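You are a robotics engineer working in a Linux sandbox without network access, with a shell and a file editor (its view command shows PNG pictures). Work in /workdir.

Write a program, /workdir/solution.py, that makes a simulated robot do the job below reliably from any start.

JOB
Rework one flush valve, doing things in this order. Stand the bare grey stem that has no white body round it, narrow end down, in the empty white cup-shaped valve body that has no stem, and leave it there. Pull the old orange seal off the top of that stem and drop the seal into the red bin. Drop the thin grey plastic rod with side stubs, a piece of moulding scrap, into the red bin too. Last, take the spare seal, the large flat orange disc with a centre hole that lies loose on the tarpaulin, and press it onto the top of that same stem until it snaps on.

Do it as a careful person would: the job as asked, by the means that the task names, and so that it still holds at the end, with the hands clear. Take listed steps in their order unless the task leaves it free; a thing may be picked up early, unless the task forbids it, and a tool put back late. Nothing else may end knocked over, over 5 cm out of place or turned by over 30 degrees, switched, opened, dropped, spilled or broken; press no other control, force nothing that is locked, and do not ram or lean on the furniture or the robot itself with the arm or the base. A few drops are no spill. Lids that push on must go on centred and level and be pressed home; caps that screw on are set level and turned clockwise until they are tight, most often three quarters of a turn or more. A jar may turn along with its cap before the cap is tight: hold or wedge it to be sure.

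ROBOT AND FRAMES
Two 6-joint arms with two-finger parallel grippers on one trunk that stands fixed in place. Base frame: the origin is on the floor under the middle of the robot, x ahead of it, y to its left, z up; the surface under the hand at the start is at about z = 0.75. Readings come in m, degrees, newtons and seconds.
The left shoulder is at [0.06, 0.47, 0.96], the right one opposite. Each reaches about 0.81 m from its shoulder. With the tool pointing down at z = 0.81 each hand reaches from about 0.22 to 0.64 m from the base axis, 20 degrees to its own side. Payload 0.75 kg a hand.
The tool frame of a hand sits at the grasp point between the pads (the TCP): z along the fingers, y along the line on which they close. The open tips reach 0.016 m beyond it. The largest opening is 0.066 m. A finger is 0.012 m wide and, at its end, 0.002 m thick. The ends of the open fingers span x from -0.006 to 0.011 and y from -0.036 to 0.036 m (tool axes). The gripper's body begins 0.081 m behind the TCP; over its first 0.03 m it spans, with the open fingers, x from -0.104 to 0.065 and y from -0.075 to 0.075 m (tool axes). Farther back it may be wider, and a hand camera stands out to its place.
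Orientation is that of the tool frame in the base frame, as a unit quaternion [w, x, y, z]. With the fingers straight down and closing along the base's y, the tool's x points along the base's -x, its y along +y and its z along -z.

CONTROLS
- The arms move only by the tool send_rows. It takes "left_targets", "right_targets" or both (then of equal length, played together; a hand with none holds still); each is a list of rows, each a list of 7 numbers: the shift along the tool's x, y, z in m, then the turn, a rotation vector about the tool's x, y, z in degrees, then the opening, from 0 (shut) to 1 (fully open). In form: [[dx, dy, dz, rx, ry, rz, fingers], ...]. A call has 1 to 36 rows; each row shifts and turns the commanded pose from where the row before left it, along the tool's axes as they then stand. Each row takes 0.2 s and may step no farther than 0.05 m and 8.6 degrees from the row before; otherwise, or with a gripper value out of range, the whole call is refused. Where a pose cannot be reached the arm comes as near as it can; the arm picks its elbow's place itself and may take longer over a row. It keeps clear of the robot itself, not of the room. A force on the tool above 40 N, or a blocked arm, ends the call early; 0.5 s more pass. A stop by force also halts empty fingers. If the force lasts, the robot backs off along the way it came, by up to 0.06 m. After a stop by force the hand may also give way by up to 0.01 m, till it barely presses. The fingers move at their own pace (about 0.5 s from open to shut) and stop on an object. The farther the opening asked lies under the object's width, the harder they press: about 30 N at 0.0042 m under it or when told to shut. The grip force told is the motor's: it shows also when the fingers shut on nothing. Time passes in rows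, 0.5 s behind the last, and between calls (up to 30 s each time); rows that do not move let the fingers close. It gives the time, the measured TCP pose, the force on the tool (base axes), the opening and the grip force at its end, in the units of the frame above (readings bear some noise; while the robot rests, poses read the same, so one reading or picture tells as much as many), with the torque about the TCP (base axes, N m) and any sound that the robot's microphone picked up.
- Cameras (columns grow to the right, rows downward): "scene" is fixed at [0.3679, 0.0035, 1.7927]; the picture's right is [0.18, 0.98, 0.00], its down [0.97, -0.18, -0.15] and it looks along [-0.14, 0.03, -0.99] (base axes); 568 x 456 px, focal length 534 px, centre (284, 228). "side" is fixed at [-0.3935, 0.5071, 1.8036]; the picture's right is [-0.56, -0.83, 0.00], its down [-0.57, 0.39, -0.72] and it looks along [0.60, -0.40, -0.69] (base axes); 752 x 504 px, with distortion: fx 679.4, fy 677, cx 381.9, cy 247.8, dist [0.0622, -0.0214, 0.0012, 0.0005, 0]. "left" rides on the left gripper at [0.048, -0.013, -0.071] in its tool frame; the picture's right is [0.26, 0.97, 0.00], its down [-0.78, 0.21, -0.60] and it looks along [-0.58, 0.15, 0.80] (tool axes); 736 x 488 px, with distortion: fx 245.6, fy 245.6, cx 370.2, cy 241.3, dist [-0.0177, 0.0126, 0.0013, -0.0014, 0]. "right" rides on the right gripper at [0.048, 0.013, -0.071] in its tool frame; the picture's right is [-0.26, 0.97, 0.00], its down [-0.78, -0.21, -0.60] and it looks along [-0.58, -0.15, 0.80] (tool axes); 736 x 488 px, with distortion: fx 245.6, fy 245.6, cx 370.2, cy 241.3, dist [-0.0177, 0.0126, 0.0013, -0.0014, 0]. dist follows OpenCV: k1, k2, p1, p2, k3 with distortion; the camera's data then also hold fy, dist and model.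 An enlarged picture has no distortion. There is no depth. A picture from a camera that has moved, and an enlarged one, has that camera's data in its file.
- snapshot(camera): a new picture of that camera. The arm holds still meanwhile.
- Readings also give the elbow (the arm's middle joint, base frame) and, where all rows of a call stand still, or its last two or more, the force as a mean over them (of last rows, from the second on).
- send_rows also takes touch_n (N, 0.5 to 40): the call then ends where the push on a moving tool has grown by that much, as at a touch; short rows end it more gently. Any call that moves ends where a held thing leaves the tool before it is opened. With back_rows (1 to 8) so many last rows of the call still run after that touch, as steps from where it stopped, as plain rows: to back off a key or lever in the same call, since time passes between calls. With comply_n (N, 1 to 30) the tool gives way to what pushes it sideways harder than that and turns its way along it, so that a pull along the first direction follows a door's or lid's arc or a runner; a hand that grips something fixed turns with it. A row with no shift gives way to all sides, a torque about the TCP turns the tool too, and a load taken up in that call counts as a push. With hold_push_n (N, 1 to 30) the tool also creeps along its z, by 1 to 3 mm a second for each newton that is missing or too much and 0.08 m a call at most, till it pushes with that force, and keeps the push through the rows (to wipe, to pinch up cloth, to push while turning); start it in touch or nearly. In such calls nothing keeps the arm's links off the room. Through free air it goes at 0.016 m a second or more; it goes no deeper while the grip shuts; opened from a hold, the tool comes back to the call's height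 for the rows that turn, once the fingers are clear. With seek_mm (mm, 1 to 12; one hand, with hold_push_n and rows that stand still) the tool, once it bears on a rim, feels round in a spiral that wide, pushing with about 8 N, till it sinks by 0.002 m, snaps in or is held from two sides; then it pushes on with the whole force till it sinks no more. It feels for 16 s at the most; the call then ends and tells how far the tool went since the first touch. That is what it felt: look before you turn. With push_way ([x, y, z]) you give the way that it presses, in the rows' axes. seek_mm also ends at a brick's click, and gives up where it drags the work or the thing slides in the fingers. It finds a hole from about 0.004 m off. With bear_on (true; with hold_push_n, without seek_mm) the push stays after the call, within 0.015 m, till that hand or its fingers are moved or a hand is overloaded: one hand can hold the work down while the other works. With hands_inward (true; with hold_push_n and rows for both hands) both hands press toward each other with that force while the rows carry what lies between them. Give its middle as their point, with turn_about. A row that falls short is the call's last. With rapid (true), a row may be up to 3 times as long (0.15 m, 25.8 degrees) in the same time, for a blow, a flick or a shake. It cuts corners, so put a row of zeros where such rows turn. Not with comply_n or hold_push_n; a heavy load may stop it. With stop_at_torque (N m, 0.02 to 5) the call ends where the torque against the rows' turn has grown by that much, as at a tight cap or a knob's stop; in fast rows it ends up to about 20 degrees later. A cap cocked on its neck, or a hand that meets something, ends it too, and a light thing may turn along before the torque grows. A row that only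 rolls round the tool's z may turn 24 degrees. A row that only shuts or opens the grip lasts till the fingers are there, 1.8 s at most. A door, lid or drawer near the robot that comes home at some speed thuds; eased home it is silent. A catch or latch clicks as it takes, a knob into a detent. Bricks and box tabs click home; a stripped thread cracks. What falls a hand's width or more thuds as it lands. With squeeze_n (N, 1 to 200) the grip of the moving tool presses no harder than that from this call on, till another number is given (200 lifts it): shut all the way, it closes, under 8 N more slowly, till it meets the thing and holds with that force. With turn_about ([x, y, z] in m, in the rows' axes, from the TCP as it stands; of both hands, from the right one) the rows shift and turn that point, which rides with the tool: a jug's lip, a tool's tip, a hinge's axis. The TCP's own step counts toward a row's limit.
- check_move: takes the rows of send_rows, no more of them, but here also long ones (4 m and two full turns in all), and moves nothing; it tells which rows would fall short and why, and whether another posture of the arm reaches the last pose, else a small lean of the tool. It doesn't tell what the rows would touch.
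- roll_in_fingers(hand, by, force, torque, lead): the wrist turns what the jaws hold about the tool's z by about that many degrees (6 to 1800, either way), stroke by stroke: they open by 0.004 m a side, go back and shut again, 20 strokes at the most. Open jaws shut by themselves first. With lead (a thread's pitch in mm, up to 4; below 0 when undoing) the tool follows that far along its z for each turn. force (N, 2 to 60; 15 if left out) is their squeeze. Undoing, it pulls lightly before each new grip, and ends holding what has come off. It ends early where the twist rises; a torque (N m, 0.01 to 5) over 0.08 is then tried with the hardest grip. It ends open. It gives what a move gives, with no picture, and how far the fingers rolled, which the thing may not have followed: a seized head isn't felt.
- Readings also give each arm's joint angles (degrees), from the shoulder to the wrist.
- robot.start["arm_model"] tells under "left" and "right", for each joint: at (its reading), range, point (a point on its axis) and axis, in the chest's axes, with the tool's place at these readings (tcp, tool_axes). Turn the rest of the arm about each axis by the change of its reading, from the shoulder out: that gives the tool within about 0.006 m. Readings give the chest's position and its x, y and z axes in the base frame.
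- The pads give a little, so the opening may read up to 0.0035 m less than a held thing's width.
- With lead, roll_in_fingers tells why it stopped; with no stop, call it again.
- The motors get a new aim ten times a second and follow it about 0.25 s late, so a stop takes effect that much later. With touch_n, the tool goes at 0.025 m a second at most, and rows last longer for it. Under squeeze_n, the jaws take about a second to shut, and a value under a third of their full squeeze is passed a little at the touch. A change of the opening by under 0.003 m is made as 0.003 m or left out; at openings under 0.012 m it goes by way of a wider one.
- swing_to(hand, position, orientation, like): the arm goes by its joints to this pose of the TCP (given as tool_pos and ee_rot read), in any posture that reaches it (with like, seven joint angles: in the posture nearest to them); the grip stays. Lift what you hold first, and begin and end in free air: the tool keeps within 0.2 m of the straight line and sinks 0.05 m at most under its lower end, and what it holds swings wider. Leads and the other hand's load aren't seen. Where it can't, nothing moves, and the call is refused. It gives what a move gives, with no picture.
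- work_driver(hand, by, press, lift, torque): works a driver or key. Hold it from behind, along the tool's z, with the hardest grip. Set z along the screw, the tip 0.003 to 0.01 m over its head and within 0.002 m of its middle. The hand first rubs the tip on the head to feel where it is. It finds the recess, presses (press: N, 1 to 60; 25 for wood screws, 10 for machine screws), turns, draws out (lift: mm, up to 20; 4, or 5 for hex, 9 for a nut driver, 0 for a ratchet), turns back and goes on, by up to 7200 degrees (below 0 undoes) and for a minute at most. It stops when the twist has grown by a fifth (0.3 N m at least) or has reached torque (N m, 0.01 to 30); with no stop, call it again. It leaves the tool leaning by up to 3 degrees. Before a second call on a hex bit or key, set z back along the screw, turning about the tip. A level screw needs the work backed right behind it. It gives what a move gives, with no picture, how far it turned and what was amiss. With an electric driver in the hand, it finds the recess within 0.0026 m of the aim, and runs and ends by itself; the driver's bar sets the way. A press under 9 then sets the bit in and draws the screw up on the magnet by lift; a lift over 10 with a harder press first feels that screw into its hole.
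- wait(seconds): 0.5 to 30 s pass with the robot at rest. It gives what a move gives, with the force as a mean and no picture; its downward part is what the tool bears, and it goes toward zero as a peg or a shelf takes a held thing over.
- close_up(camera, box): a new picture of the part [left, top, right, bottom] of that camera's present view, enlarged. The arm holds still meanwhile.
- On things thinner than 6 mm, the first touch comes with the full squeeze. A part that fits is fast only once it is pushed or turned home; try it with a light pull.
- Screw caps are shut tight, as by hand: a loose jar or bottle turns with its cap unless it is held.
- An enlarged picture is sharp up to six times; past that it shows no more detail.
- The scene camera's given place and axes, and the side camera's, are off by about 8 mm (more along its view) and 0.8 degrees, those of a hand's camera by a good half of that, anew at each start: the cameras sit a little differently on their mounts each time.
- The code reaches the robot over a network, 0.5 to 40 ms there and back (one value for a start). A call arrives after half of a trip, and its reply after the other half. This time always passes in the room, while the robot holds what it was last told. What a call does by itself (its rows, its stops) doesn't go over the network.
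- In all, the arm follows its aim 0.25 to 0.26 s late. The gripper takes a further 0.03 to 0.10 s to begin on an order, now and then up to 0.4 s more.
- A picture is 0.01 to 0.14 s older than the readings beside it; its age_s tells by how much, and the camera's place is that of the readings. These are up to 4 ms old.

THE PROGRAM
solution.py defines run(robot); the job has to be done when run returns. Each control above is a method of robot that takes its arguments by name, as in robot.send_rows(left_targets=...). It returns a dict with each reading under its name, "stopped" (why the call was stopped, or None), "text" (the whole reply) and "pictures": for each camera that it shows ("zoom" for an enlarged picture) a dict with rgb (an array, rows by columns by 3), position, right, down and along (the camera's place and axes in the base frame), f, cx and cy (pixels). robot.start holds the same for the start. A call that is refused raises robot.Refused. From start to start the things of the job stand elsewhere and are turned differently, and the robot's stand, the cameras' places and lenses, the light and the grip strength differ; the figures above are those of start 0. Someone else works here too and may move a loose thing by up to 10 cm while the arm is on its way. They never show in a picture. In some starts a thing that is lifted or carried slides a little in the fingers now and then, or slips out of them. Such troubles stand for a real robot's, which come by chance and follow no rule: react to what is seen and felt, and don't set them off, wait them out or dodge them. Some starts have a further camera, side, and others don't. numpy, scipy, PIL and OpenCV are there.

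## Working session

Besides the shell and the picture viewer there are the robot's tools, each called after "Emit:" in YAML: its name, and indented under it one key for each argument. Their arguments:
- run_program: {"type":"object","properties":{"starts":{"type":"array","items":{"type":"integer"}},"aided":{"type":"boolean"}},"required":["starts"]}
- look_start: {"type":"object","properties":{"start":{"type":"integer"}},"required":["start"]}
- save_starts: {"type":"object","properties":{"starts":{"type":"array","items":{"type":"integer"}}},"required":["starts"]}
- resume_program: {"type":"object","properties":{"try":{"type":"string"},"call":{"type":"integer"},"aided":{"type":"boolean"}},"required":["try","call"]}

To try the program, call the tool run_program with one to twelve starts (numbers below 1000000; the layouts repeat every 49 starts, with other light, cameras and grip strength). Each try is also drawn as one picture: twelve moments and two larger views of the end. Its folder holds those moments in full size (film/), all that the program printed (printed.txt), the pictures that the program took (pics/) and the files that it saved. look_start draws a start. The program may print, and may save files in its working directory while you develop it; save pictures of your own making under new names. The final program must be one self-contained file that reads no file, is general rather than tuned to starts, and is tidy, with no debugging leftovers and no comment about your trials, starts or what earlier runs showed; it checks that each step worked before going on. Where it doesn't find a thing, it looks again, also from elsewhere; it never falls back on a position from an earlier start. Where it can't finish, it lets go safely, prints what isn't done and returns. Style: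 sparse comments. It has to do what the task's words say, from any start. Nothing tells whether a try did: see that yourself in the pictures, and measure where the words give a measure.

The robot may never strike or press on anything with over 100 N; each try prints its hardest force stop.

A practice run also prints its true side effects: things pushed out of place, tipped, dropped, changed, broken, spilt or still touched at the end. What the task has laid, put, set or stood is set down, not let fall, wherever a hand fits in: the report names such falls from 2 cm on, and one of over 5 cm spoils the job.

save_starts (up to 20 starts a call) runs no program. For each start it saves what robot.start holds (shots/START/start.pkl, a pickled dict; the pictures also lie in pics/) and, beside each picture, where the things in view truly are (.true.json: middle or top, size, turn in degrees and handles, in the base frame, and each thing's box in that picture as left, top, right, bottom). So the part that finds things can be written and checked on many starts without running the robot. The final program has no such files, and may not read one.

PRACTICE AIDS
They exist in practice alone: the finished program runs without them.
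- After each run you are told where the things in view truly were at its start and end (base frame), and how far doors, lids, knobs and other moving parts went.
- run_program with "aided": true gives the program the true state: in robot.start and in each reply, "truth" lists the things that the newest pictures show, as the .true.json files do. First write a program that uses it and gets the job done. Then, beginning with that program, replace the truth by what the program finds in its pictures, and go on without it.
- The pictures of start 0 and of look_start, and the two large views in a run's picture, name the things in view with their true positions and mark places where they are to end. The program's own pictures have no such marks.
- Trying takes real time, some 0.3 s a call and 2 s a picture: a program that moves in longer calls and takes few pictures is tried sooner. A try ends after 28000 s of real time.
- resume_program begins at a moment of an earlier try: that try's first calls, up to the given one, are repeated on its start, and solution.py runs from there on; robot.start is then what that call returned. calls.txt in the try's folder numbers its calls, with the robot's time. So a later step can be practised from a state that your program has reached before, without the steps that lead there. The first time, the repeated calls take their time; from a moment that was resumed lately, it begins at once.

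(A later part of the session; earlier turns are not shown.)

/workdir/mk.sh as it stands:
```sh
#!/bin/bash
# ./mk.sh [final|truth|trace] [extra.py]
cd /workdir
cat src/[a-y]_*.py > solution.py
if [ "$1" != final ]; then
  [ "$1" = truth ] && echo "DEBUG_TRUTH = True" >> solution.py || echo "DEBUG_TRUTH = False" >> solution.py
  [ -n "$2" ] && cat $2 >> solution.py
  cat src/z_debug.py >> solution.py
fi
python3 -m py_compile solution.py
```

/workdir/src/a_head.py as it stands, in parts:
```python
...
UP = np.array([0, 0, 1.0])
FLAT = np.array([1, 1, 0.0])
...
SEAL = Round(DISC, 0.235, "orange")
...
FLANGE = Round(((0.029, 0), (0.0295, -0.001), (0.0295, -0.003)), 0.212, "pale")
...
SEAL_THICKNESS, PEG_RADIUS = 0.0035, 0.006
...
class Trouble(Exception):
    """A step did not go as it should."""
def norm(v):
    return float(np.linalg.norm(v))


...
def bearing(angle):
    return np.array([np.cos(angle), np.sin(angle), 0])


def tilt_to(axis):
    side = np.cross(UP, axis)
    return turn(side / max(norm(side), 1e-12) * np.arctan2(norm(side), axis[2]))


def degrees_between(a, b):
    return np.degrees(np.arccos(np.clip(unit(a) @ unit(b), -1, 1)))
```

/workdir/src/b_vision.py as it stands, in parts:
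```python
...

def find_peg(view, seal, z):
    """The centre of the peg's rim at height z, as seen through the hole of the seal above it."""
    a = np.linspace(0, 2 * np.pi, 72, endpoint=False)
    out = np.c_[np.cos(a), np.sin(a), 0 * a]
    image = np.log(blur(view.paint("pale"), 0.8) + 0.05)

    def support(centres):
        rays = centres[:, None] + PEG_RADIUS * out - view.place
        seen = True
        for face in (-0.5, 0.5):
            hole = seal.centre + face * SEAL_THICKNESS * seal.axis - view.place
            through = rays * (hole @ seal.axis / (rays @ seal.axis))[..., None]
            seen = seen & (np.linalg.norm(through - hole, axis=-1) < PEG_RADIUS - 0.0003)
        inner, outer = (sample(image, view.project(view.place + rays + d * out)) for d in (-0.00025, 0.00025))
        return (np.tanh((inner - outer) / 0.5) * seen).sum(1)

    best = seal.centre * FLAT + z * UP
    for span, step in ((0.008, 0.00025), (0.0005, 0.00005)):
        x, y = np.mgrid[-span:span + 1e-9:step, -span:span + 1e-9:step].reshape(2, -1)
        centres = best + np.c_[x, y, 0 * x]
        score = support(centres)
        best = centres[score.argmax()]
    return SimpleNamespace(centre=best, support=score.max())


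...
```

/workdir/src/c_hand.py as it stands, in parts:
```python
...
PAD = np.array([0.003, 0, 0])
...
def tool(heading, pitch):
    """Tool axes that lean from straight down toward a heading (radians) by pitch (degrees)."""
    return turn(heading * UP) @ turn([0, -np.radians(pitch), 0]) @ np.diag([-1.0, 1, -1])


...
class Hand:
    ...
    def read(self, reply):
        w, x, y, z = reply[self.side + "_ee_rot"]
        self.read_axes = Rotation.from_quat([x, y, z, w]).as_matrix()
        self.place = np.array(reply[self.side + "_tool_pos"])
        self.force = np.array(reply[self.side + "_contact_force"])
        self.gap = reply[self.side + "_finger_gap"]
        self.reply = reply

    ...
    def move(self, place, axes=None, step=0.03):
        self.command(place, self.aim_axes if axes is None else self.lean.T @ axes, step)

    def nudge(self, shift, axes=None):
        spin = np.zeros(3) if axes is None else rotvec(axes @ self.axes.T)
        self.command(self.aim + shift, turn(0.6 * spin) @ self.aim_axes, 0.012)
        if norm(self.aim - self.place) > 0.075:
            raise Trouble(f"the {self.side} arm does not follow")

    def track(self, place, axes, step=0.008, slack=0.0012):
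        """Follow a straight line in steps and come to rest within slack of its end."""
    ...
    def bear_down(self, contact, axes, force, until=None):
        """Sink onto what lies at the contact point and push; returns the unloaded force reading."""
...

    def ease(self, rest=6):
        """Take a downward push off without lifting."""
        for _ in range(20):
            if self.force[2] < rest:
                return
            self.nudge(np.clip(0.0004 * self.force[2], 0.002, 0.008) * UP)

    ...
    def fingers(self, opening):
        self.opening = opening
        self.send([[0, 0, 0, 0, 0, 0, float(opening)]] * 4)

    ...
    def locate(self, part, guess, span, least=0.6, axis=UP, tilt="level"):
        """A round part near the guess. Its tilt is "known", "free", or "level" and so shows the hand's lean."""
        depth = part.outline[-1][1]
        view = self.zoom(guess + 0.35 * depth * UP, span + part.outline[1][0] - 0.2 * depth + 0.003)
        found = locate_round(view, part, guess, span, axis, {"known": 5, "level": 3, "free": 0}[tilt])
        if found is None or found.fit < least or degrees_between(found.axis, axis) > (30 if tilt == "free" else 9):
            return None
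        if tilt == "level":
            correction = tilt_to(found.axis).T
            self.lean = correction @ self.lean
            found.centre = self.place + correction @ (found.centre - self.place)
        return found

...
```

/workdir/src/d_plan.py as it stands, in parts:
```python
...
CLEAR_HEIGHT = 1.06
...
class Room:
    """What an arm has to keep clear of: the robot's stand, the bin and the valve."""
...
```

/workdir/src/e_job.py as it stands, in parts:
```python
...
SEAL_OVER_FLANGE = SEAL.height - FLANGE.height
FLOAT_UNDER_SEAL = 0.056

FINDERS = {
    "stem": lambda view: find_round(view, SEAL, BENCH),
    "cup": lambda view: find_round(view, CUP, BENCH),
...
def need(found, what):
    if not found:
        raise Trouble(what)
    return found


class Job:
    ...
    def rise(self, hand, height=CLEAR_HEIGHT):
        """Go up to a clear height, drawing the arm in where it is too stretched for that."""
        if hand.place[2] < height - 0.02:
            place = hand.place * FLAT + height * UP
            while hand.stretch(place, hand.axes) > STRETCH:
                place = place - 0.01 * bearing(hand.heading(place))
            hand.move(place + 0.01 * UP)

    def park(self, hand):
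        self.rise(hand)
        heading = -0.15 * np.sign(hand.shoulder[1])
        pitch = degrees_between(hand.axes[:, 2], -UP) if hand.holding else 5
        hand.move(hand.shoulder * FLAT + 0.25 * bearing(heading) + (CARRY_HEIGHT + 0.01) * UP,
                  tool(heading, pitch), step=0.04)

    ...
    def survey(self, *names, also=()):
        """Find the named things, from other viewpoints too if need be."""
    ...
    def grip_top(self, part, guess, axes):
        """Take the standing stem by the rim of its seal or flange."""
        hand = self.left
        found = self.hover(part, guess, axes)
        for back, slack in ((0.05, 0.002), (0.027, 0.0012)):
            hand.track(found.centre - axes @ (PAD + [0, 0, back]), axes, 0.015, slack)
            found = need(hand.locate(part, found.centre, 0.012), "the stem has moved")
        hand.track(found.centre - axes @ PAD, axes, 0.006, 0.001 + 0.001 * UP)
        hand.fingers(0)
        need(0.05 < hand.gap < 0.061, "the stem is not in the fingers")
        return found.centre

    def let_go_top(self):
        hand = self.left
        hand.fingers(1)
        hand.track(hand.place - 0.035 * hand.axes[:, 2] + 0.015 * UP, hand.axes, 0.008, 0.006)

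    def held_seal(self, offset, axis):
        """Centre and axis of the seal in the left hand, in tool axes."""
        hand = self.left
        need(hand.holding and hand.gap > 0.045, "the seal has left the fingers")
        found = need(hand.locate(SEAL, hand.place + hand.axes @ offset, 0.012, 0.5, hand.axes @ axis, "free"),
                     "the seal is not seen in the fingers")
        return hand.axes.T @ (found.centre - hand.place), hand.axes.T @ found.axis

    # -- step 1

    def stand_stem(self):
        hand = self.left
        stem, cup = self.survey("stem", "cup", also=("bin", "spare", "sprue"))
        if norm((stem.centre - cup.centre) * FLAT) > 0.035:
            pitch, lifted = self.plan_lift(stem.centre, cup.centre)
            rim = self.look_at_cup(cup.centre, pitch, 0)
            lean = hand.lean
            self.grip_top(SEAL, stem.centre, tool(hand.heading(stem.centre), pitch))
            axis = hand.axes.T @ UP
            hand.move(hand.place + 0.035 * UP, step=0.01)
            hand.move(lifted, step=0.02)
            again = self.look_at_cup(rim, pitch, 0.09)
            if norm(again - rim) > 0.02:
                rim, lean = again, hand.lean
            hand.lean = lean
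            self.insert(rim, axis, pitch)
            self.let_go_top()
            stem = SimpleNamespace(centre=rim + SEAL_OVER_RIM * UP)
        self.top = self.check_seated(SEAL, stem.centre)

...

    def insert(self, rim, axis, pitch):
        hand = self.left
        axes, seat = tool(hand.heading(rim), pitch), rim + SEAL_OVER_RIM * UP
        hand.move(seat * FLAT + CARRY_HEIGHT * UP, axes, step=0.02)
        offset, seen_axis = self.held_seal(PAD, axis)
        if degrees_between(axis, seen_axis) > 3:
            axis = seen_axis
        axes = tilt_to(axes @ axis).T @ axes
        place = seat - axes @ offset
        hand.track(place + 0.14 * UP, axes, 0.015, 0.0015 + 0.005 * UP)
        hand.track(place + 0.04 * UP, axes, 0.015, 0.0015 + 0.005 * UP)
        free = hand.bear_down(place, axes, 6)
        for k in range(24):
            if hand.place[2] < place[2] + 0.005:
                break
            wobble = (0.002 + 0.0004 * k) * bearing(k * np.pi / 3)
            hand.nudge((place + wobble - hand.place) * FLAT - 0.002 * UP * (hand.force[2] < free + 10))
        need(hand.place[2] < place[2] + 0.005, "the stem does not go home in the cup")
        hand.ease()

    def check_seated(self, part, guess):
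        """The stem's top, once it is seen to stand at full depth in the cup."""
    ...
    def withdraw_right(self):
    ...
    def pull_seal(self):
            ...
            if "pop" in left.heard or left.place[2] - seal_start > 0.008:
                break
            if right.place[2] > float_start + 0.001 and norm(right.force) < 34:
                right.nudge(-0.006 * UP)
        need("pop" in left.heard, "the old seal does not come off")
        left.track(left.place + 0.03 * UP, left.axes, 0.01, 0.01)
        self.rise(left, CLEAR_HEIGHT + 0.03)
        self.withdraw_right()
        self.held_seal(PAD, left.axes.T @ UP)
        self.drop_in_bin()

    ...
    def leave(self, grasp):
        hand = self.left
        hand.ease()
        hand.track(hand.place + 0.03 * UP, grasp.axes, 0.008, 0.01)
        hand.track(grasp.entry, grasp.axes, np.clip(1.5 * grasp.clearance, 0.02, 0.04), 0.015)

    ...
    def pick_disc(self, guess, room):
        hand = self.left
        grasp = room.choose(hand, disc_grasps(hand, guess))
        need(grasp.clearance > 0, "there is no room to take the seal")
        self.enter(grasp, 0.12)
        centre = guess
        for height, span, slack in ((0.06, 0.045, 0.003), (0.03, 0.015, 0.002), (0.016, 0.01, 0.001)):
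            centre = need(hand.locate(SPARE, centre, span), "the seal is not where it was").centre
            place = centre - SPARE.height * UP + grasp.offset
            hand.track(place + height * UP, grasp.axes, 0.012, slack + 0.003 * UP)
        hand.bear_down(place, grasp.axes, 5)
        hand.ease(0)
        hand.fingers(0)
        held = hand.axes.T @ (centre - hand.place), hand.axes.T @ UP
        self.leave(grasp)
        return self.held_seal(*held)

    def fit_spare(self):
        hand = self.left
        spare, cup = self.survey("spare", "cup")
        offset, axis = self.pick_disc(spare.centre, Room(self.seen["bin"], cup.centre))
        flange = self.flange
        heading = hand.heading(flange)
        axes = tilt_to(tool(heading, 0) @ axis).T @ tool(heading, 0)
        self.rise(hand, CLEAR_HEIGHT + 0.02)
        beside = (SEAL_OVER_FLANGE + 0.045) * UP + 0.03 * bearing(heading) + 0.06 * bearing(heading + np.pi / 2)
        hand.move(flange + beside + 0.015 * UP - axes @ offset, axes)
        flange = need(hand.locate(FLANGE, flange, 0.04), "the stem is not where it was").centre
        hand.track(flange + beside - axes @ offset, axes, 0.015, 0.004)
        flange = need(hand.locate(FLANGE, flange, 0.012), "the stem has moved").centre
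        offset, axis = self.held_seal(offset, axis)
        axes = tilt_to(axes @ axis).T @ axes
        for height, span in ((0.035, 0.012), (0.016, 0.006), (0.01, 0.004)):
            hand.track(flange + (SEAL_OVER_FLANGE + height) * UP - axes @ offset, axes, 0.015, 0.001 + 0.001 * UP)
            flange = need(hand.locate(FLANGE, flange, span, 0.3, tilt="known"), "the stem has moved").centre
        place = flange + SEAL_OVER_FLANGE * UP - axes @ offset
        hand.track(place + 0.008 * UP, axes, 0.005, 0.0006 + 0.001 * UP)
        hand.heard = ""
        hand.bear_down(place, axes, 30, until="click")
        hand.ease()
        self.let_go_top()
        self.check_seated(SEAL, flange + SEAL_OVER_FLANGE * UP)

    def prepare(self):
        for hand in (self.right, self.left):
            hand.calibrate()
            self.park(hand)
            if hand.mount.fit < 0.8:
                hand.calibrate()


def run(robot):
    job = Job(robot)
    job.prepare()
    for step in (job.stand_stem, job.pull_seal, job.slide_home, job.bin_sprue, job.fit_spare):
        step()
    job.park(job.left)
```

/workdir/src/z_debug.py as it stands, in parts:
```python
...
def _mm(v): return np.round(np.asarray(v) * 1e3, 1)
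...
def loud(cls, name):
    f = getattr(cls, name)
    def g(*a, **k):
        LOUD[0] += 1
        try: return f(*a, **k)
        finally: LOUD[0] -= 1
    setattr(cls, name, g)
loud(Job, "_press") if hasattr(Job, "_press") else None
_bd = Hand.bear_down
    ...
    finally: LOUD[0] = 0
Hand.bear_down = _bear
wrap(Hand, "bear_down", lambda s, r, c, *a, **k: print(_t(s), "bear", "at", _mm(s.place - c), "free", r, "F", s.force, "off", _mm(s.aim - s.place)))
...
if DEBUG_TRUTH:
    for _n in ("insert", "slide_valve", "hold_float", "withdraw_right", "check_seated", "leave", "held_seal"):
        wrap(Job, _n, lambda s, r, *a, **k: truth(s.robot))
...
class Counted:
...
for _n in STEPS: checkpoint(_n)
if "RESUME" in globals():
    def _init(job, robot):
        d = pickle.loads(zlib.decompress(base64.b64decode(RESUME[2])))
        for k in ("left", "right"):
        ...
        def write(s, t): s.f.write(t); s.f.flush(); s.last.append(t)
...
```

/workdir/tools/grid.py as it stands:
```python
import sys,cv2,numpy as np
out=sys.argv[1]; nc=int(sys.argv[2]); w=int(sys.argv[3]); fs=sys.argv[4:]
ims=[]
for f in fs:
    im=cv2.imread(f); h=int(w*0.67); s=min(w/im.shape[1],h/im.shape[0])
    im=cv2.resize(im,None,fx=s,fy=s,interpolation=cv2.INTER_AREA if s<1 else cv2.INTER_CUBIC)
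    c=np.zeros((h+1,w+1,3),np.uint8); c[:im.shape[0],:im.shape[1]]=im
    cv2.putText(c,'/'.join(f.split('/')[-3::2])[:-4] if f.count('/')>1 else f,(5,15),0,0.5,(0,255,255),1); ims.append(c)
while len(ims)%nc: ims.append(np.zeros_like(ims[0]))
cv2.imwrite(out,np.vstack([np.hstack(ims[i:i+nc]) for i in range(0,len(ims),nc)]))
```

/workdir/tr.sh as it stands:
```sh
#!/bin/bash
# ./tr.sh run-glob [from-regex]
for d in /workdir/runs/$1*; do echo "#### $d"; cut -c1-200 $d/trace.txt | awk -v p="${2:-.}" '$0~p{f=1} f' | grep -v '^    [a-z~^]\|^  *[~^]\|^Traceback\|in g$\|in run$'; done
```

View /workdir/v/g.png

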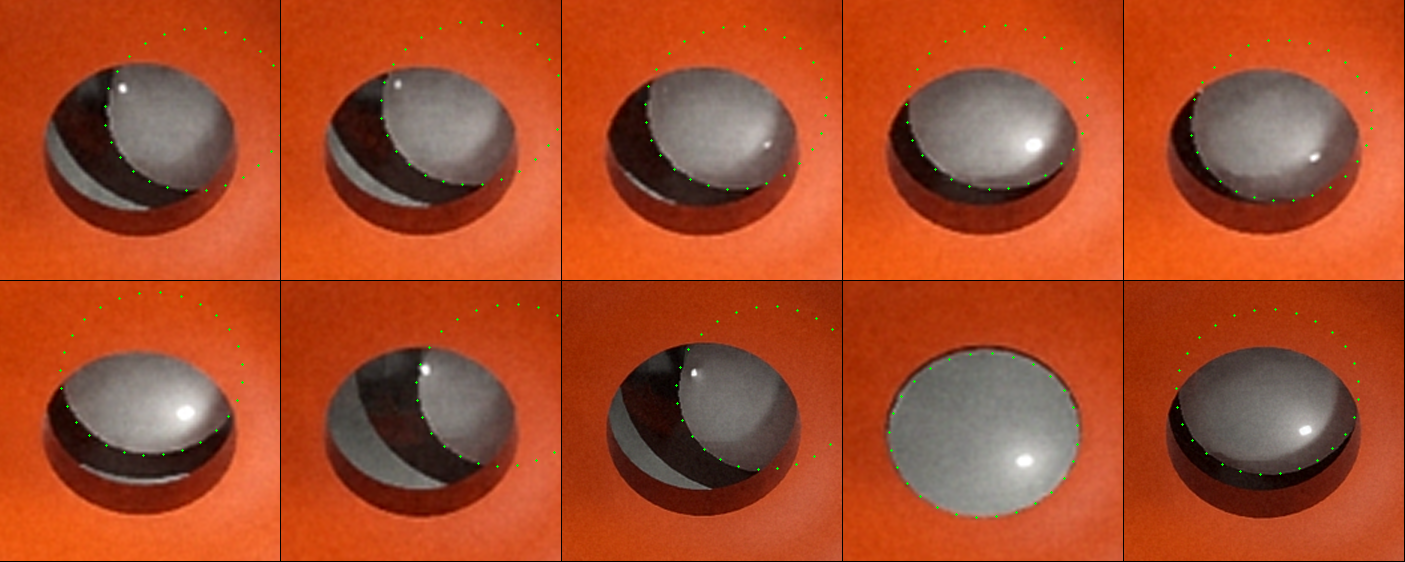

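```bash
cd /workdir && python3 - <<'E'
p='src/c_hand.py'; s=open(p).read()
s=s.replace('''        if tilt == "level":
            correction''','''        found.view = view
        if tilt == "level":
            correction''')
open(p,'w').write(s)
p='src/e_job.py'; s=open(p).read()
s=s.replace("FLOAT_UNDER_SEAL = 0.056\n","FLOAT_UNDER_SEAL = 0.056\nPEG_OVER_FLANGE = SEAL_OVER_FLANGE + SEAL_THICKNESS / 2\nRESTING_OVER_PEG = 0.0015 + SEAL_THICKNESS / 2\n")
old=s[s.index("    def held_seal("):s.index("    # -- step 1")]
new='''    def held_seal(self, span=0.012):
        """Look at the seal in the left hand and note how it lies in the fingers."""
        hand, held = self.left, self.held
        need(hand.holding and hand.gap > 0.045, "the seal has left the fingers")
        found = need(hand.locate(SEAL, hand.place + hand.axes @ held.offset, span, 0.5, hand.axes @ held.axis, "free"),
                     "the seal is not seen in the fingers")
        self.note_held(found.centre, found.axis)
        return found

    def note_held(self, centre, axis):
        hand = self.left
        self.held = SimpleNamespace(offset=hand.axes.T @ (centre - hand.place), axis=hand.axes.T @ axis)

    def level_pose(self, centre, axes):
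        """The tool pose, nearest to these axes, that holds the seal level at this centre."""
        axes = tilt_to(axes @ self.held.axis).T @ axes
        return centre - axes @ self.held.offset, axes

'''
s=s.replace(old,new)
s=s.replace('''        hand.fingers(0)
        need(0.05 < hand.gap < 0.061, "the stem is not in the fingers")
''','''        hand.fingers(0)
        need(0.05 < hand.gap < 0.061, "the stem is not in the fingers")
        self.note_held(found.centre, UP)
''')
s=s.replace("            axis = hand.axes.T @ UP\n","").replace("self.insert(rim, axis, pitch)","self.insert(rim, pitch)").replace("def insert(self, rim, axis, pitch)","def insert(self, rim, pitch)")
s=s.replace('''        offset, seen_axis = self.held_seal(PAD, axis)
        if degrees_between(axis, seen_axis) > 3:
            axis = seen_axis
        axes = tilt_to(axes @ axis).T @ axes
        place = seat - axes @ offset
''','''        gripped = self.held.axis
        self.held_seal()
        if degrees_between(gripped, self.held.axis) < 3:
            self.held.axis = gripped
        place, axes = self.level_pose(seat, axes)
''')
s=s.replace("        self.held_seal(PAD, left.axes.T @ UP)\n","        self.held_seal()\n")
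s=s.replace('''        held = hand.axes.T @ (centre - hand.place), hand.axes.T @ UP
        self.leave(grasp)
        return self.held_seal(*held)
''','''        self.note_held(centre, UP)
        self.leave(grasp)
        self.held_seal()
''')
old=s[s.index("    def fit_spare("):s.index("    def prepare(")]
new='''    def find_peg(self, flange):
        """Look at the bare stem past the held seal, first from the side and then from close by."""
        hand = self.left
        heading = hand.heading(flange)
        ahead, aside = bearing(heading), bearing(heading + np.pi / 2)
        self.rise(hand, CLEAR_HEIGHT + 0.02)
        hand.move(*self.level_pose(flange + 0.085 * UP + 0.03 * ahead + 0.06 * aside, tool(heading, 0)))
        flange = need(hand.locate(FLANGE, flange, 0.04), "the stem is not where it was").centre
        self.held_seal()
        for shift, tilt in ((0.05 * UP + 0.035 * ahead + 0.06 * aside, "level"), (0.042 * UP + 0.04 * ahead, "known")):
            hand.track(*self.level_pose(flange + shift, tool(heading, 0)), 0.02, 0.003)
            flange = need(hand.locate(FLANGE, flange, 0.012, 0.5, tilt=tilt), "the stem has moved").centre
        return flange + PEG_OVER_FLANGE * UP

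    def press_on(self, peg):
        """Land the seal's hole on the peg, looking through the hole, and press only once it is centred."""
        hand = self.left
        axes = tool(hand.heading(peg), 0)
        for attempt in range(12):
            for gap in (0.006, 0.003)[attempt > 0:]:
                hand.track(*self.level_pose(peg + (RESTING_OVER_PEG + gap) * UP, axes), 0.012, 0.0006 + 0.0006 * UP)
                seal = self.held_seal(0.003)
                peg = need(find_peg(seal, peg[2]), "the peg is not seen under the seal")
            place, axes = self.level_pose(peg + RESTING_OVER_PEG * UP, axes)
            hand.heard = ""
            free = hand.bear_down(place, axes, 3, until="snap")
            seal = self.held_seal(0.003)
            if attempt == 0 or seal.centre[2] - RESTING_OVER_PEG > peg[2]:
                peg[2] = seal.centre[2] - RESTING_OVER_PEG
            under = find_peg(seal, peg[2])
            if "snap" in hand.heard or under is None or norm((under - seal.centre) * FLAT) < 0.0009:
                hand.push(free + 27, "snap")
            hand.ease()
            if "snap" in hand.heard:
                return seal.centre
        raise Trouble("the spare seal does not snap on")

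    def fit_spare(self):
        spare, cup = self.survey("spare", "cup")
        self.pick_disc(spare.centre, Room(self.seen["bin"], cup.centre))
        top = self.press_on(self.find_peg(self.flange))
        self.let_go_top()
        self.check_seated(SEAL, top)

'''
s=s.replace(old,new)
s=s.replace("    if not found:\n","    if found is None or found is False or found is np.False_:\n")
old=s[s.index("def run(robot):"):]
new='''    def recover(self):
        left = self.left
        if left.holding or left.place[2] < CLEAR_HEIGHT - 0.03:
            left.ease()
            left.fingers(1)
            left.track(left.place + 0.05 * UP, left.axes, 0.01, 0.01)
        self.rise(left)
        self.withdraw_right()


def run(robot):
    job = Job(robot)
    job.prepare()
    for step in (job.stand_stem, job.pull_seal, job.slide_home, job.bin_sprue, job.fit_spare):
        for attempt in range(2):
            try:
                step()
                break
            except Trouble as trouble:
                print("Trouble:", trouble)
                if job.left.holding:
                    return
                job.recover()
        else:
            return
    job.park(job.left)
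    print("Done.")
'''
s=s.replace("\n\n"+old,"\n"+new)
s=s.replace("    def find_peg(self, flange)","    def approach_peg(self, flange)").replace("self.find_peg(self.flange)","self.approach_peg(self.flange)")
open(p,'w').write(s)
p='src/b_vision.py'; s=open(p).read()
s=s.replace("def find_peg(view, seal, z):","def find_peg(seal, z):").replace('''    a = np.linspace(0, 2 * np.pi, 72, endpoint=False)
    out = np.c_[np.cos(a), np.sin(a), 0 * a]
''','''    view, a = seal.view, np.linspace(0, 2 * np.pi, 72, endpoint=False)
    out = np.c_[np.cos(a), np.sin(a), 0 * a]
''').replace("    return SimpleNamespace(centre=best, support=score.max())","    return best if score.max() > 8 else None")
open(p,'w').write(s)
p='src/c_hand.py'; s=open(p).read()
s=s.replace('''    def ease(self''','''    def push(self, force, until):
        """Press straight down till a sound is heard or the force reads this much."""
        for _ in range(30):
            if until in self.heard or self.force[2] > force or norm(self.force) > 37:
                return
            self.nudge(-0.002 * UP)

    def ease(self''')
open(p,'w').write(s)
p='src/z_debug.py'; s=open(p).read()
old=s[s.index('loud(Job, "_press")'):s.index("Hand.bear_down = _bear")+len("Hand.bear_down = _bear")]
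s=s.replace(old,'''loud(Hand, "push")
_fp = find_peg
def find_peg(seal, z):
    r = _fp(seal, z)
    print("          peg", None if r is None else _mm(r - seal.centre))
    return r''')
s=s.replace('''"check_seated", "leave", "held_seal"):''','''"check_seated", "leave"):''')
s=s.replace('''if "RESUME" in globals():''','''if "RESUME" in globals():
    pass
if "RESUME" in globals():''') if 0 else s
open(p,'w').write(s)
E
./mk.sh truth
```

```text
(no output)
```

Emit:
run_program:
  starts: [1,2,3,4,6,8]
  aided: true

```text
start 1: the program ran to its end; ended at 314 s after 374 calls; force stops 0; side effects: spare seal is still touched; picture: runs/028_start1/film.png
truly, at the start (base frame, m): pull-out valve stem middle [0.43, 0.13, 0.869], turned -90.0 degrees; take-apart flush valve middle [0.35, 0.27, 0.809], turned -90.0 degrees; orange seal middle [0.43, 0.13, 0.985], turned -90.0 degrees; reject bin middle [0.32, -0.12, 0.812], turned 0.0 degrees; plastic sprue middle [0.249, 0.179, 0.753], turned 6.0 degrees; spare seal middle [0.5, 0.25, 0.752], turned -90.0 degrees; rubber washer middle [0.527, -0.063, 0.79], turned 25.0 degrees; rubber washer middle [0.507, -0.086, 0.778], turned 122.0 degrees; rubber washer middle [0.514, -0.092, 0.778], turned 87.0 degrees; rubber washer middle [0.538, -0.054, 0.789], turned 144.0 degrees; rubber washer middle [0.521, -0.102, 0.779], turned 82.0 degrees; rubber washer middle [0.527, -0.11, 0.779], turned -179.0 degrees; rubber washer middle [0.536, -0.123, 0.778], turned -121.0 degrees; rubber washer middle [0.589, -0.084, 0.806], turned -51.0 degrees; rubber washer middle [0.548, -0.133, 0.776], turned -64.0 degrees; rubber washer middle [0.562, -0.089, 0.774], turned -118.0 degrees
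truly, at the end (base frame, m): pull-out valve stem middle [0.353, 0.273, 0.869], turned -84.0 degrees; take-apart flush valve middle [0.353, 0.272, 0.809], turned -95.0 degrees; orange seal middle [0.305, -0.063, 0.756], turned -108.0 degrees; reject bin middle [0.32, -0.12, 0.813], turned 0.0 degrees; plastic sprue middle [0.298, -0.054, 0.761], turned 109.0 degrees; spare seal middle [0.421, 0.305, 1.042], turned -95.0 degrees; torn rubber washer middle [0.622, 0.538, 0.786], turned 17.0 degrees; valve base middle [0.622, 0.534, 0.785], turned 17.0 degrees; finished flush valve middle [0.428, 0.677, 0.809], turned -170.0 degrees; valve stem middle [0.423, 0.671, 0.807], slid to 0.0015 (shut 0.0, open -0.032)
truly, parts that move: valve stem slides from 0 (shut) to -32 (open) mm: 1.5 at the start, 0.4 to 1.5 on the way, 1.5 at the end
Trouble: the stem is not where it was
Trouble: the stem is not where it was

start 2: the program ran to its end; ended at 395 s after 482 calls; force stops 0; side effects: none; picture: runs/028_start2/film.png
truly, at the start (base frame, m): pull-out valve stem middle [0.43, 0.13, 0.869], turned -90.0 degrees; take-apart flush valve middle [0.35, 0.27, 0.809], turned -90.0 degrees; orange seal middle [0.43, 0.13, 0.985], turned -90.0 degrees; reject bin middle [0.32, -0.12, 0.812], turned 0.0 degrees; plastic sprue middle [0.288, 0.199, 0.753], turned 179.0 degrees; spare seal middle [0.5, 0.25, 0.752], turned -90.0 degrees
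truly, at the end (base frame, m): pull-out valve stem middle [0.351, 0.276, 0.869], turned -82.0 degrees; take-apart flush valve middle [0.351, 0.275, 0.809], turned -93.0 degrees; orange seal middle [0.305, -0.077, 0.756], turned -108.0 degrees; reject bin middle [0.32, -0.12, 0.812], turned 0.0 degrees; plastic sprue middle [0.296, -0.067, 0.761], turned -63.0 degrees; spare seal middle [0.351, 0.276, 0.985], turned -159.0 degrees
truly, parts that move: valve stem slides from 0 (shut) to -32 (open) mm: 1.5 at the start, 0.4 to 1.5 on the way, 0.4 at the end
Done.
Done.

start 3: the program ran to its end; ended at 131 s after 160 calls; force stops 0; side effects: open valve was pushed out of place; picture: runs/028_start3/film.png
truly, at the start (base frame, m): pull-out valve stem middle [0.43, 0.08, 0.869], turned -90.0 degrees; take-apart flush valve middle [0.35, 0.22, 0.809], turned -90.0 degrees; orange seal middle [0.43, 0.08, 0.985], turned -90.0 degrees; reject bin middle [0.32, -0.17, 0.812], turned 0.0 degrees; plastic sprue middle [0.252, 0.022, 0.753], turned -112.0 degrees; rubber washer middle [0.527, -0.113, 0.79], turned 25.0 degrees; rubber washer middle [0.507, -0.136, 0.778], turned 122.0 degrees; rubber washer middle [0.514, -0.142, 0.778], turned 87.0 degrees; rubber washer middle [0.538, -0.105, 0.789], turned 144.0 degrees; rubber washer middle [0.521, -0.152, 0.779], turned 82.0 degrees; rubber washer middle [0.527, -0.161, 0.779], turned -179.0 degrees; rubber washer middle [0.536, -0.173, 0.778], turned -121.0 degrees; rubber washer middle [0.589, -0.134, 0.806], turned -51.0 degrees; rubber washer middle [0.548, -0.183, 0.776], turned -64.0 degrees; rubber washer middle [0.562, -0.139, 0.774], turned -118.0 degrees; rubber washer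 middle [0.562, -0.101, 0.753], turned -99.0 degrees
truly, at the end (base frame, m): pull-out valve stem middle [0.304, 0.15, 0.78], turned 127.0 degrees; take-apart flush valve middle [0.354, 0.179, 0.786], turned -46.0 degrees; orange seal middle [0.212, 0.079, 0.779], turned 127.0 degrees; reject bin middle [0.32, -0.17, 0.812], turned 0.0 degrees; plastic sprue middle [0.252, 0.022, 0.753], turned -112.0 degrees; spare seal middle [0.5, 0.2, 0.752], turned -90.0 degrees; valve base middle [0.547, -0.347, 0.784], turned 131.0 degrees
truly, parts that move: valve stem slides from 0 (shut) to -32 (open) mm: 1.5 at the start, 1.5 to 1.5 on the way, 1.5 at the end
Trouble: the stem is not where it was
Trouble: the stem is not where it was
         truth stem[0.304, 0.15, 0.78]/91 cup[0.354, 0.179, 0.786]/86 old[0.212, 0.079, 0.779]/91 spare[0.5, 0.2, 0.752]/0 rod[0.252, 0.022, 0.753]/0

start 4: the program ran to its end; ended at 82 s after 91 calls; force stops 0; side effects: open valve was pushed out of place; picture: runs/028_start4/film.png
truly, at the start (base frame, m): pull-out valve stem middle [0.43, 0.13, 0.869], turned -90.0 degrees; take-apart flush valve middle [0.35, 0.27, 0.809], turned -90.0 degrees; orange seal middle [0.43, 0.13, 0.985], turned -90.0 degrees; reject bin middle [0.32, -0.12, 0.812], turned 0.0 degrees; plastic sprue middle [0.327, 0.143, 0.753], turned -32.0 degrees; rubber washer middle [0.527, -0.063, 0.79], turned 25.0 degrees; rubber washer middle [0.507, -0.086, 0.778], turned 122.0 degrees; rubber washer middle [0.514, -0.092, 0.778], turned 87.0 degrees; rubber washer middle [0.538, -0.055, 0.789], turned 144.0 degrees; rubber washer middle [0.521, -0.102, 0.779], turned 82.0 degrees; rubber washer middle [0.527, -0.111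, 0.779], turned -179.0 degrees; rubber washer middle [0.536, -0.123, 0.778], turned -121.0 degrees; rubber washer middle [0.589, -0.084, 0.806], turned -51.0 degrees; rubber washer middle [0.548, -0.133, 0.776], turned -64.0 degrees; rubber washer middle [0.562, -0.089, 0.774], turned -118.0 degrees; rubber washer middle [0.562, -0.051, 0.753], turned -99.0 degrees
truly, at the end (base frame, m): pull-out valve stem middle [0.333, 0.362, 0.776], turned 18.0 degrees; take-apart flush valve middle [0.355, 0.29, 0.786], turned -148.0 degrees; orange seal middle [0.298, 0.473, 0.781], turned 18.0 degrees; reject bin middle [0.32, -0.12, 0.812], turned 0.0 degrees; plastic sprue middle [0.327, 0.143, 0.753], turned -32.0 degrees; spare seal middle [0.5, 0.25, 0.752], turned -90.0 degrees
truly, parts that move: valve stem slides from 0 (shut) to -32 (open) mm: 1.5 at the start, 1.5 to 1.5 on the way, 1.5 at the end
Trouble: the stem is not where it was
Trouble: can't find the stem and the cup
         truth stem[0.333, 0.362, 0.776]/88 cup[0.355, 0.29, 0.786]/86 old[0.298, 0.473, 0.781]/88 spare[0.5, 0.25, 0.752]/0 rod[0.327, 0.143, 0.753]/0

start 6: the program ran to its end; ended at 333 s after 407 calls; force stops 0; side effects: none; picture: runs/028_start6/film.png
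truly, at the start (base frame, m): pull-out valve stem middle [0.43, 0.08, 0.869], turned -90.0 degrees; take-apart flush valve middle [0.35, 0.22, 0.809], turned -90.0 degrees; orange seal middle [0.43, 0.08, 0.985], turned -90.0 degrees; reject bin middle [0.32, -0.17, 0.812], turned 0.0 degrees; plastic sprue middle [0.343, 0.084, 0.753], turned 146.0 degrees; rubber washer middle [0.527, -0.113, 0.79], turned 25.0 degrees; rubber washer middle [0.507, -0.136, 0.778], turned 122.0 degrees; rubber washer middle [0.538, -0.105, 0.789], turned 144.0 degrees; rubber washer middle [0.514, -0.142, 0.778], turned 87.0 degrees; rubber washer middle [0.521, -0.152, 0.779], turned 82.0 degrees; rubber washer middle [0.527, -0.161, 0.779], turned -179.0 degrees; rubber washer middle [0.536, -0.173, 0.778], turned -121.0 degrees; rubber washer middle [0.589, -0.134, 0.806], turned -51.0 degrees; rubber washer middle [0.562, -0.139, 0.774], turned -118.0 degrees; rubber washer middle [0.548, -0.183, 0.776], turned -64.0 degrees; spare seal middle [0.5, 0.2, 0.752], turned -90.0 degrees
truly, at the end (base frame, m): pull-out valve stem middle [0.35, 0.227, 0.869], turned -87.0 degrees; take-apart flush valve middle [0.349, 0.226, 0.809], turned -98.0 degrees; orange seal middle [0.3, -0.121, 0.756], turned -111.0 degrees; reject bin middle [0.32, -0.17, 0.812], turned 0.0 degrees; plastic sprue middle [0.263, -0.131, 0.757], turned 89.0 degrees; spare seal middle [0.35, 0.227, 0.985], turned -128.0 degrees; finished flush valve middle [0.428, 0.627, 0.809], turned -170.0 degrees; valve stem middle [0.423, 0.621, 0.807], slid to 0.0015 (shut 0.0, open -0.032); rubber washer middle [0.43, 0.744, 0.87], turned -111.0 degrees; valve base middle [0.433, 0.742, 0.872], turned -111.0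 degrees; valve base middle [0.482, 0.697, 0.837], turned -170.0 degrees; rubber washer middle [0.48, 0.694, 0.836], turned -170.0 degrees; valve base middle [0.547, -0.347, 0.784], turned 131.0 degrees
truly, parts that move: valve stem slides from 0 (shut) to -32 (open) mm: 1.5 at the start, 0.4 to 1.5 on the way, 1.5 at the end
Done.
Done.

start 8: the program ran to its end; ended at 162 s after 195 calls; force stops 0; side effects: open valve was pushed out of place; open valve stem is still touched; open valve seal is still touched; picture: runs/028_start8/film.png
truly, at the start (base frame, m): pull-out valve stem middle [0.53, 0.08, 0.869], turned -90.0 degrees; take-apart flush valve middle [0.45, 0.22, 0.809], turned -90.0 degrees; orange seal middle [0.53, 0.08, 0.985], turned -90.0 degrees; reject bin middle [0.42, -0.17, 0.812], turned 0.0 degrees; plastic sprue middle [0.378, 0.021, 0.753], turned -100.0 degrees
truly, at the end (base frame, m): pull-out valve stem middle [0.388, 0.176, 0.869], turned -84.0 degrees; take-apart flush valve middle [0.386, 0.176, 0.809], turned -95.0 degrees; orange seal middle [0.389, 0.174, 0.994], turned -83.0 degrees; reject bin middle [0.42, -0.17, 0.812], turned 0.0 degrees; plastic sprue middle [0.378, 0.021, 0.753], turned -100.0 degrees; spare seal middle [0.6, 0.2, 0.752], turned -90.0 degrees; rubber washer middle [0.627, -0.113, 0.79], turned 25.0 degrees; rubber washer middle [0.638, -0.105, 0.789], turned 144.0 degrees; rubber washer middle [0.607, -0.136, 0.778], turned 122.0 degrees; rubber washer middle [0.614, -0.142, 0.778], turned 87.0 degrees; rubber washer middle [0.662, -0.101, 0.753], turned -99.0 degrees; rubber washer middle [0.621, -0.152, 0.779], turned 82.0 degrees; rubber washer middle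 [0.627, -0.161, 0.779], turned -179.0 degrees; rubber washer middle [0.682, -0.11, 0.759], turned 46.0 degrees; rubber washer middle [0.662, -0.139, 0.774], turned -118.0 degrees; rubber washer middle [0.689, -0.134, 0.806], turned -51.0 degrees
truly, parts that move: valve stem slides from 0 (shut) to -32 (open) mm: 1.5 at the start, 1.5 to 1.5 on the way, 1.5 at the end
Trouble: the cup has moved
Trouble: the old seal does not come off
Trouble: the old seal does not come off
```

```bash
cd /workdir; for d in runs/028*; do echo $d $(grep -c . $d/trace.txt) $(grep '^==' $d/trace.txt | tail -1); grep 'Trouble\|Error' $d/trace.txt | cut -c1-150; done
```

```text
runs/028_start1 134 == bin_sprue done at call 322, 270 s
Trouble: the stem is not where it was
runs/028_start2 172 == fit_spare done at call 481, 394 s
runs/028_start3 51 == stand_stem done at call 87, 78 s
Trouble: the stem is not where it was
Trouble: the stem is not where it was
runs/028_start4 36 == prepare done at call 14, 16 s
Trouble: the stem is not where it was
Trouble: can't find the stem and the cup
runs/028_start6 160 == fit_spare done at call 406, 331 s
runs/028_start8 73 == stand_stem done at call 93, 85 s
Trouble: the cup has moved
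Trouble: the old seal does not come off
```

```bash
cd /workdir; f(){ sed 's/old\[[^]]*\]..//; s/spare\[[^]]*\].*//' | cut -c1-150; }; ./tr.sh 028_start4 survey | f | head -26; ./tr.sh 028_start3 'stand_stem done' | f | head -24
```

```text
#### /workdir/runs/028_start4
  16.5 L survey stem[0.4234 0.1334 0.985 ] cup[0.3409 0.2746 0.868 ] bin[ 0.3155 -0.1171  0.75  ] 
  19.4 L locate CUP [0.3535 0.2747 0.8639] d [12.6  0.1 -4.1] n [-3.  -5.1] fit 0.80
  22.1 L track [0.3535 0.2747 1.06  ] err [ 0.6  0.6 -3.1] off [ 2.6 -2.6  1.8] F [-8.7  7.1 -5.6]
  22.1 L locate CUP [0.3548 0.2738 0.8665] d [ 1.3 -0.9  2.7] n [-0.2 -0. ] fit 0.95
  23.7 L locate SEAL [0.4364 0.1291 0.9847] d [13.  -4.3 -0.3] n [ 0.3 -0.1] fit 1.00
  26.6 L track [0.4322 0.133  1.0344] err [-0.3 -0.4 -0.3] off [ 1.1  1.2 -5.6] F [ 3.  -3.6  8. ]
  26.6 L locate SEAL [0.4351 0.1295 0.9838] d [-1.3  0.4 -0.8] n [-0.4  0.3] fit 0.90
  28.2 L track [0.4338 0.1307 1.0109] err [0.3 0.2 0.3] off [ 1.3  0.3 -5.7] F [ 3.  -3.5  7.1]
  28.2 L locate SEAL [0.4352 0.1297 0.9836] d [ 0.1  0.2 -0.3] n [-0.1  0.1] fit 0.93
  31.9 L track [0.4374 0.1277 0.9841] err [ 0.  -0.3 -0.1] off [ 0.7  2.  -6. ] F [ 2.6 -3.5  7. ]
  33.5 L fingers 0 0.0544 [0.4378 0.1276 0.9831] F [ 4.5 -5.7 10.7]
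  39.7 L locate CUP [0.3528 0.2784 0.8638] d [-2.   4.5 -2.7] n [2.3 0. ] fit 0.89
  41.3 L locate SEAL [0.3502 0.2779 1.1357] d [0.4 0.  0.1] n [0.  0.3] fit 0.88
  42.3 L track [0.3573 0.2721 1.123 ] err [ 0.4 -1.   6. ] off [ 1.8 -1.3 -6.1] F [ 2.  -1.1  8.2]
  50.6 L track [0.3573 0.2721 1.023 ] err [-0.7  0.7  3.4] off [ 1.9  0.7 -2.7] F [-4.6  2.7 -2.9]
  58.7 L bear at [ 2.4 -0.5  1.3] free 8.2 F [ 4.3 -1.8 16.5] off [ -1.6   0.2 -10.2]
  59.5 L ease [0.3591 0.2721 0.9843] F [-3.2  2.2  0.8]
         truth stem[0.351, 0.273, 0.869]/1 cup[0.352, 0.274, 0.809]/0  
  60.9 L fingers 1 0.066 [0.3565 0.2724 0.9833] F [-1.5  0.2  2.2]
  66.5 L track [0.3517 0.2757 1.0328] err [ 1.  -0.4 -0.9] off [ 0.9 -0.  11.9] F [  0.1   0.5 -10.5]
  68.1 L locate SEAL NONE [0.3548 0.2738 0.9835]
Trouble: the stem is not where it was
         truth stem[0.354, 0.284, 0.952]/7 cup[0.353, 0.276, 0.809]/0  
  70.8 L   TEXT heard: thud
Trouble: can't find the stem and the cup
#### /workdir/runs/028_start3
== stand_stem done at call 87, 78 s
  78.8 L locate SEAL [0.3439 0.2152 0.9869] d [0.6 0.2 0.3] n [-0.   0.1] fit 0.89
  81.9 L track [0.3397 0.2191 1.0367] err [-0.6  0.2  1.4] off [-1.7  1.4  0.6] F [ 6.1 -3.5  4.4]
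  81.9 L locate SEAL [0.3437 0.2151 0.987 ] d [-0.1 -0.   0.1] n [-0.4 -0.1] fit 1.00
  84.6 L track [0.3425 0.2163 1.0141] err [-0.2 -0.2 -0.6] off [-0.9  0.7 -6.2] F [-0.1  2.1  3.9]
  84.6 L locate SEAL [0.3443 0.2156 0.987 ] d [ 0.6  0.4 -0. ] n [-0.1 -0. ] fit 1.00
  88.3 L track [0.3465 0.2135 0.9875] err [-0.6 -0.8 -0.2] off [ 0.2  1.8 -7. ] F [ 1.1 -2.7  7.8]
  90.1 L fingers 0 0.0546 [0.3457 0.213  0.9866] F [-4.1  2.2  5.3]
  96.1 L track [0.3457 0.213  0.9896] err [-0.1  0.4  0.6] off [ 0.5 -0.4 10.9] F [ 6.5 -4.4 -3.6]
 108.8 L track [0.3445 0.1928 0.9902] err [ 0.1 -1.7 -0.8] off [ 0.8  0.  13.9] F [ -1.   -1.5 -10.7]
 118.4 L bear at [ 0.9 -0.6 -2.4] free 4 F [ 2.1 -2.   9.9] off [-1.4  0.5 -6.7]
 119.1 L ease [0.3455 0.1904 0.984 ] F [-0.3  1.4  1.7]
 120.7 L fingers 1 0.0661 [0.3449 0.1899 0.9836] F [0.9 0.7 2.9]
 126.2 L track [0.3404 0.1941 1.0331] err [ 0.4 -0.7 -0.2] off [-1.3  0.4 14.3] F [  1.2   0.1 -11.2]
 127.9 L locate SEAL NONE [0.3432 0.1949 0.987 ]
Trouble: the stem is not where it was
         truth stem[0.35, 0.203, 0.88]/18 cup[0.366, 0.21, 0.811]/3 8 
 129.7 L   TEXT heard: thud
 129.7 L locate SEAL NONE [0.3432 0.2149 0.9866]
Trouble: the stem is not where it was
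         truth stem[0.304, 0.15, 0.78]/91 cup[0.354, 0.179, 0.786]/86 1 
```

```bash
cd /workdir && grep -n . runs/028_start4/calls.txt | sed -n 66,84p | tr '\n' ';'; ls runs/028_start4/pics | grep png | tr '\n' ' '; ls runs/028_start4/film; ls runs/028_start3/pics | grep png | tail -8 | tr '\n' ' '; python3 tools/grid.py v/g.png 3 480 $(ls runs/028_start4/pics/*zoom.png | tail -2) $(ls runs/028_start4/film/09*) $(ls runs/028_start3/pics/*zoom.png | tail -3)
```

```text
66:66 59.5 s send_rows;67:67 59.6 s snapshot;68:68 60.9 s send_rows;69:69 61.6 s send_rows;70:70 62.6 s send_rows;71:71 63.5 s send_rows;72:72 64.3 s send_rows;73:73 65.0 s send_rows;74:74 65.7 s send_rows;75:75 66.5 s send_rows;76:76 67.2 s send_rows;77:77 68.1 s send_rows;78:78 68.2 s close_up;79:79 69.1 s send_rows;80:80 69.1 s snapshot;81:81 70.8 s send_rows;82:82 70.8 s snapshot;83:83 71.7 s snapshot;84:84 74.3 s send_rows;000_left.png 000_right.png 000_scene.png 000_side.png 002_zoom.png 004_zoom.png 008_zoom.png 010_zoom.png 013_zoom.png 015_zoom.png 018_scene.png 020_zoom.png 025_zoom.png 027_zoom.png 031_zoom.png 035_zoom.png 047_zoom.png 049_zoom.png 076_side.png 089_zoom.png 091_side.png 093_scene.png 094_side.png 096_left.png 099_left.png 101_left.png 103_side.png 00_0s.png
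01_7s.png
02_17s.png
03_22s.png
04_27s.png
05_40s.png
06_45s.png
07_55s.png
08_61s.png
09_66s.png
10_77s.png
11_82s.png
101_side.png 103_zoom.png 109_zoom.png 113_zoom.png 176_zoom.png 179_side.png 181_zoom.png 183_side.png 
```

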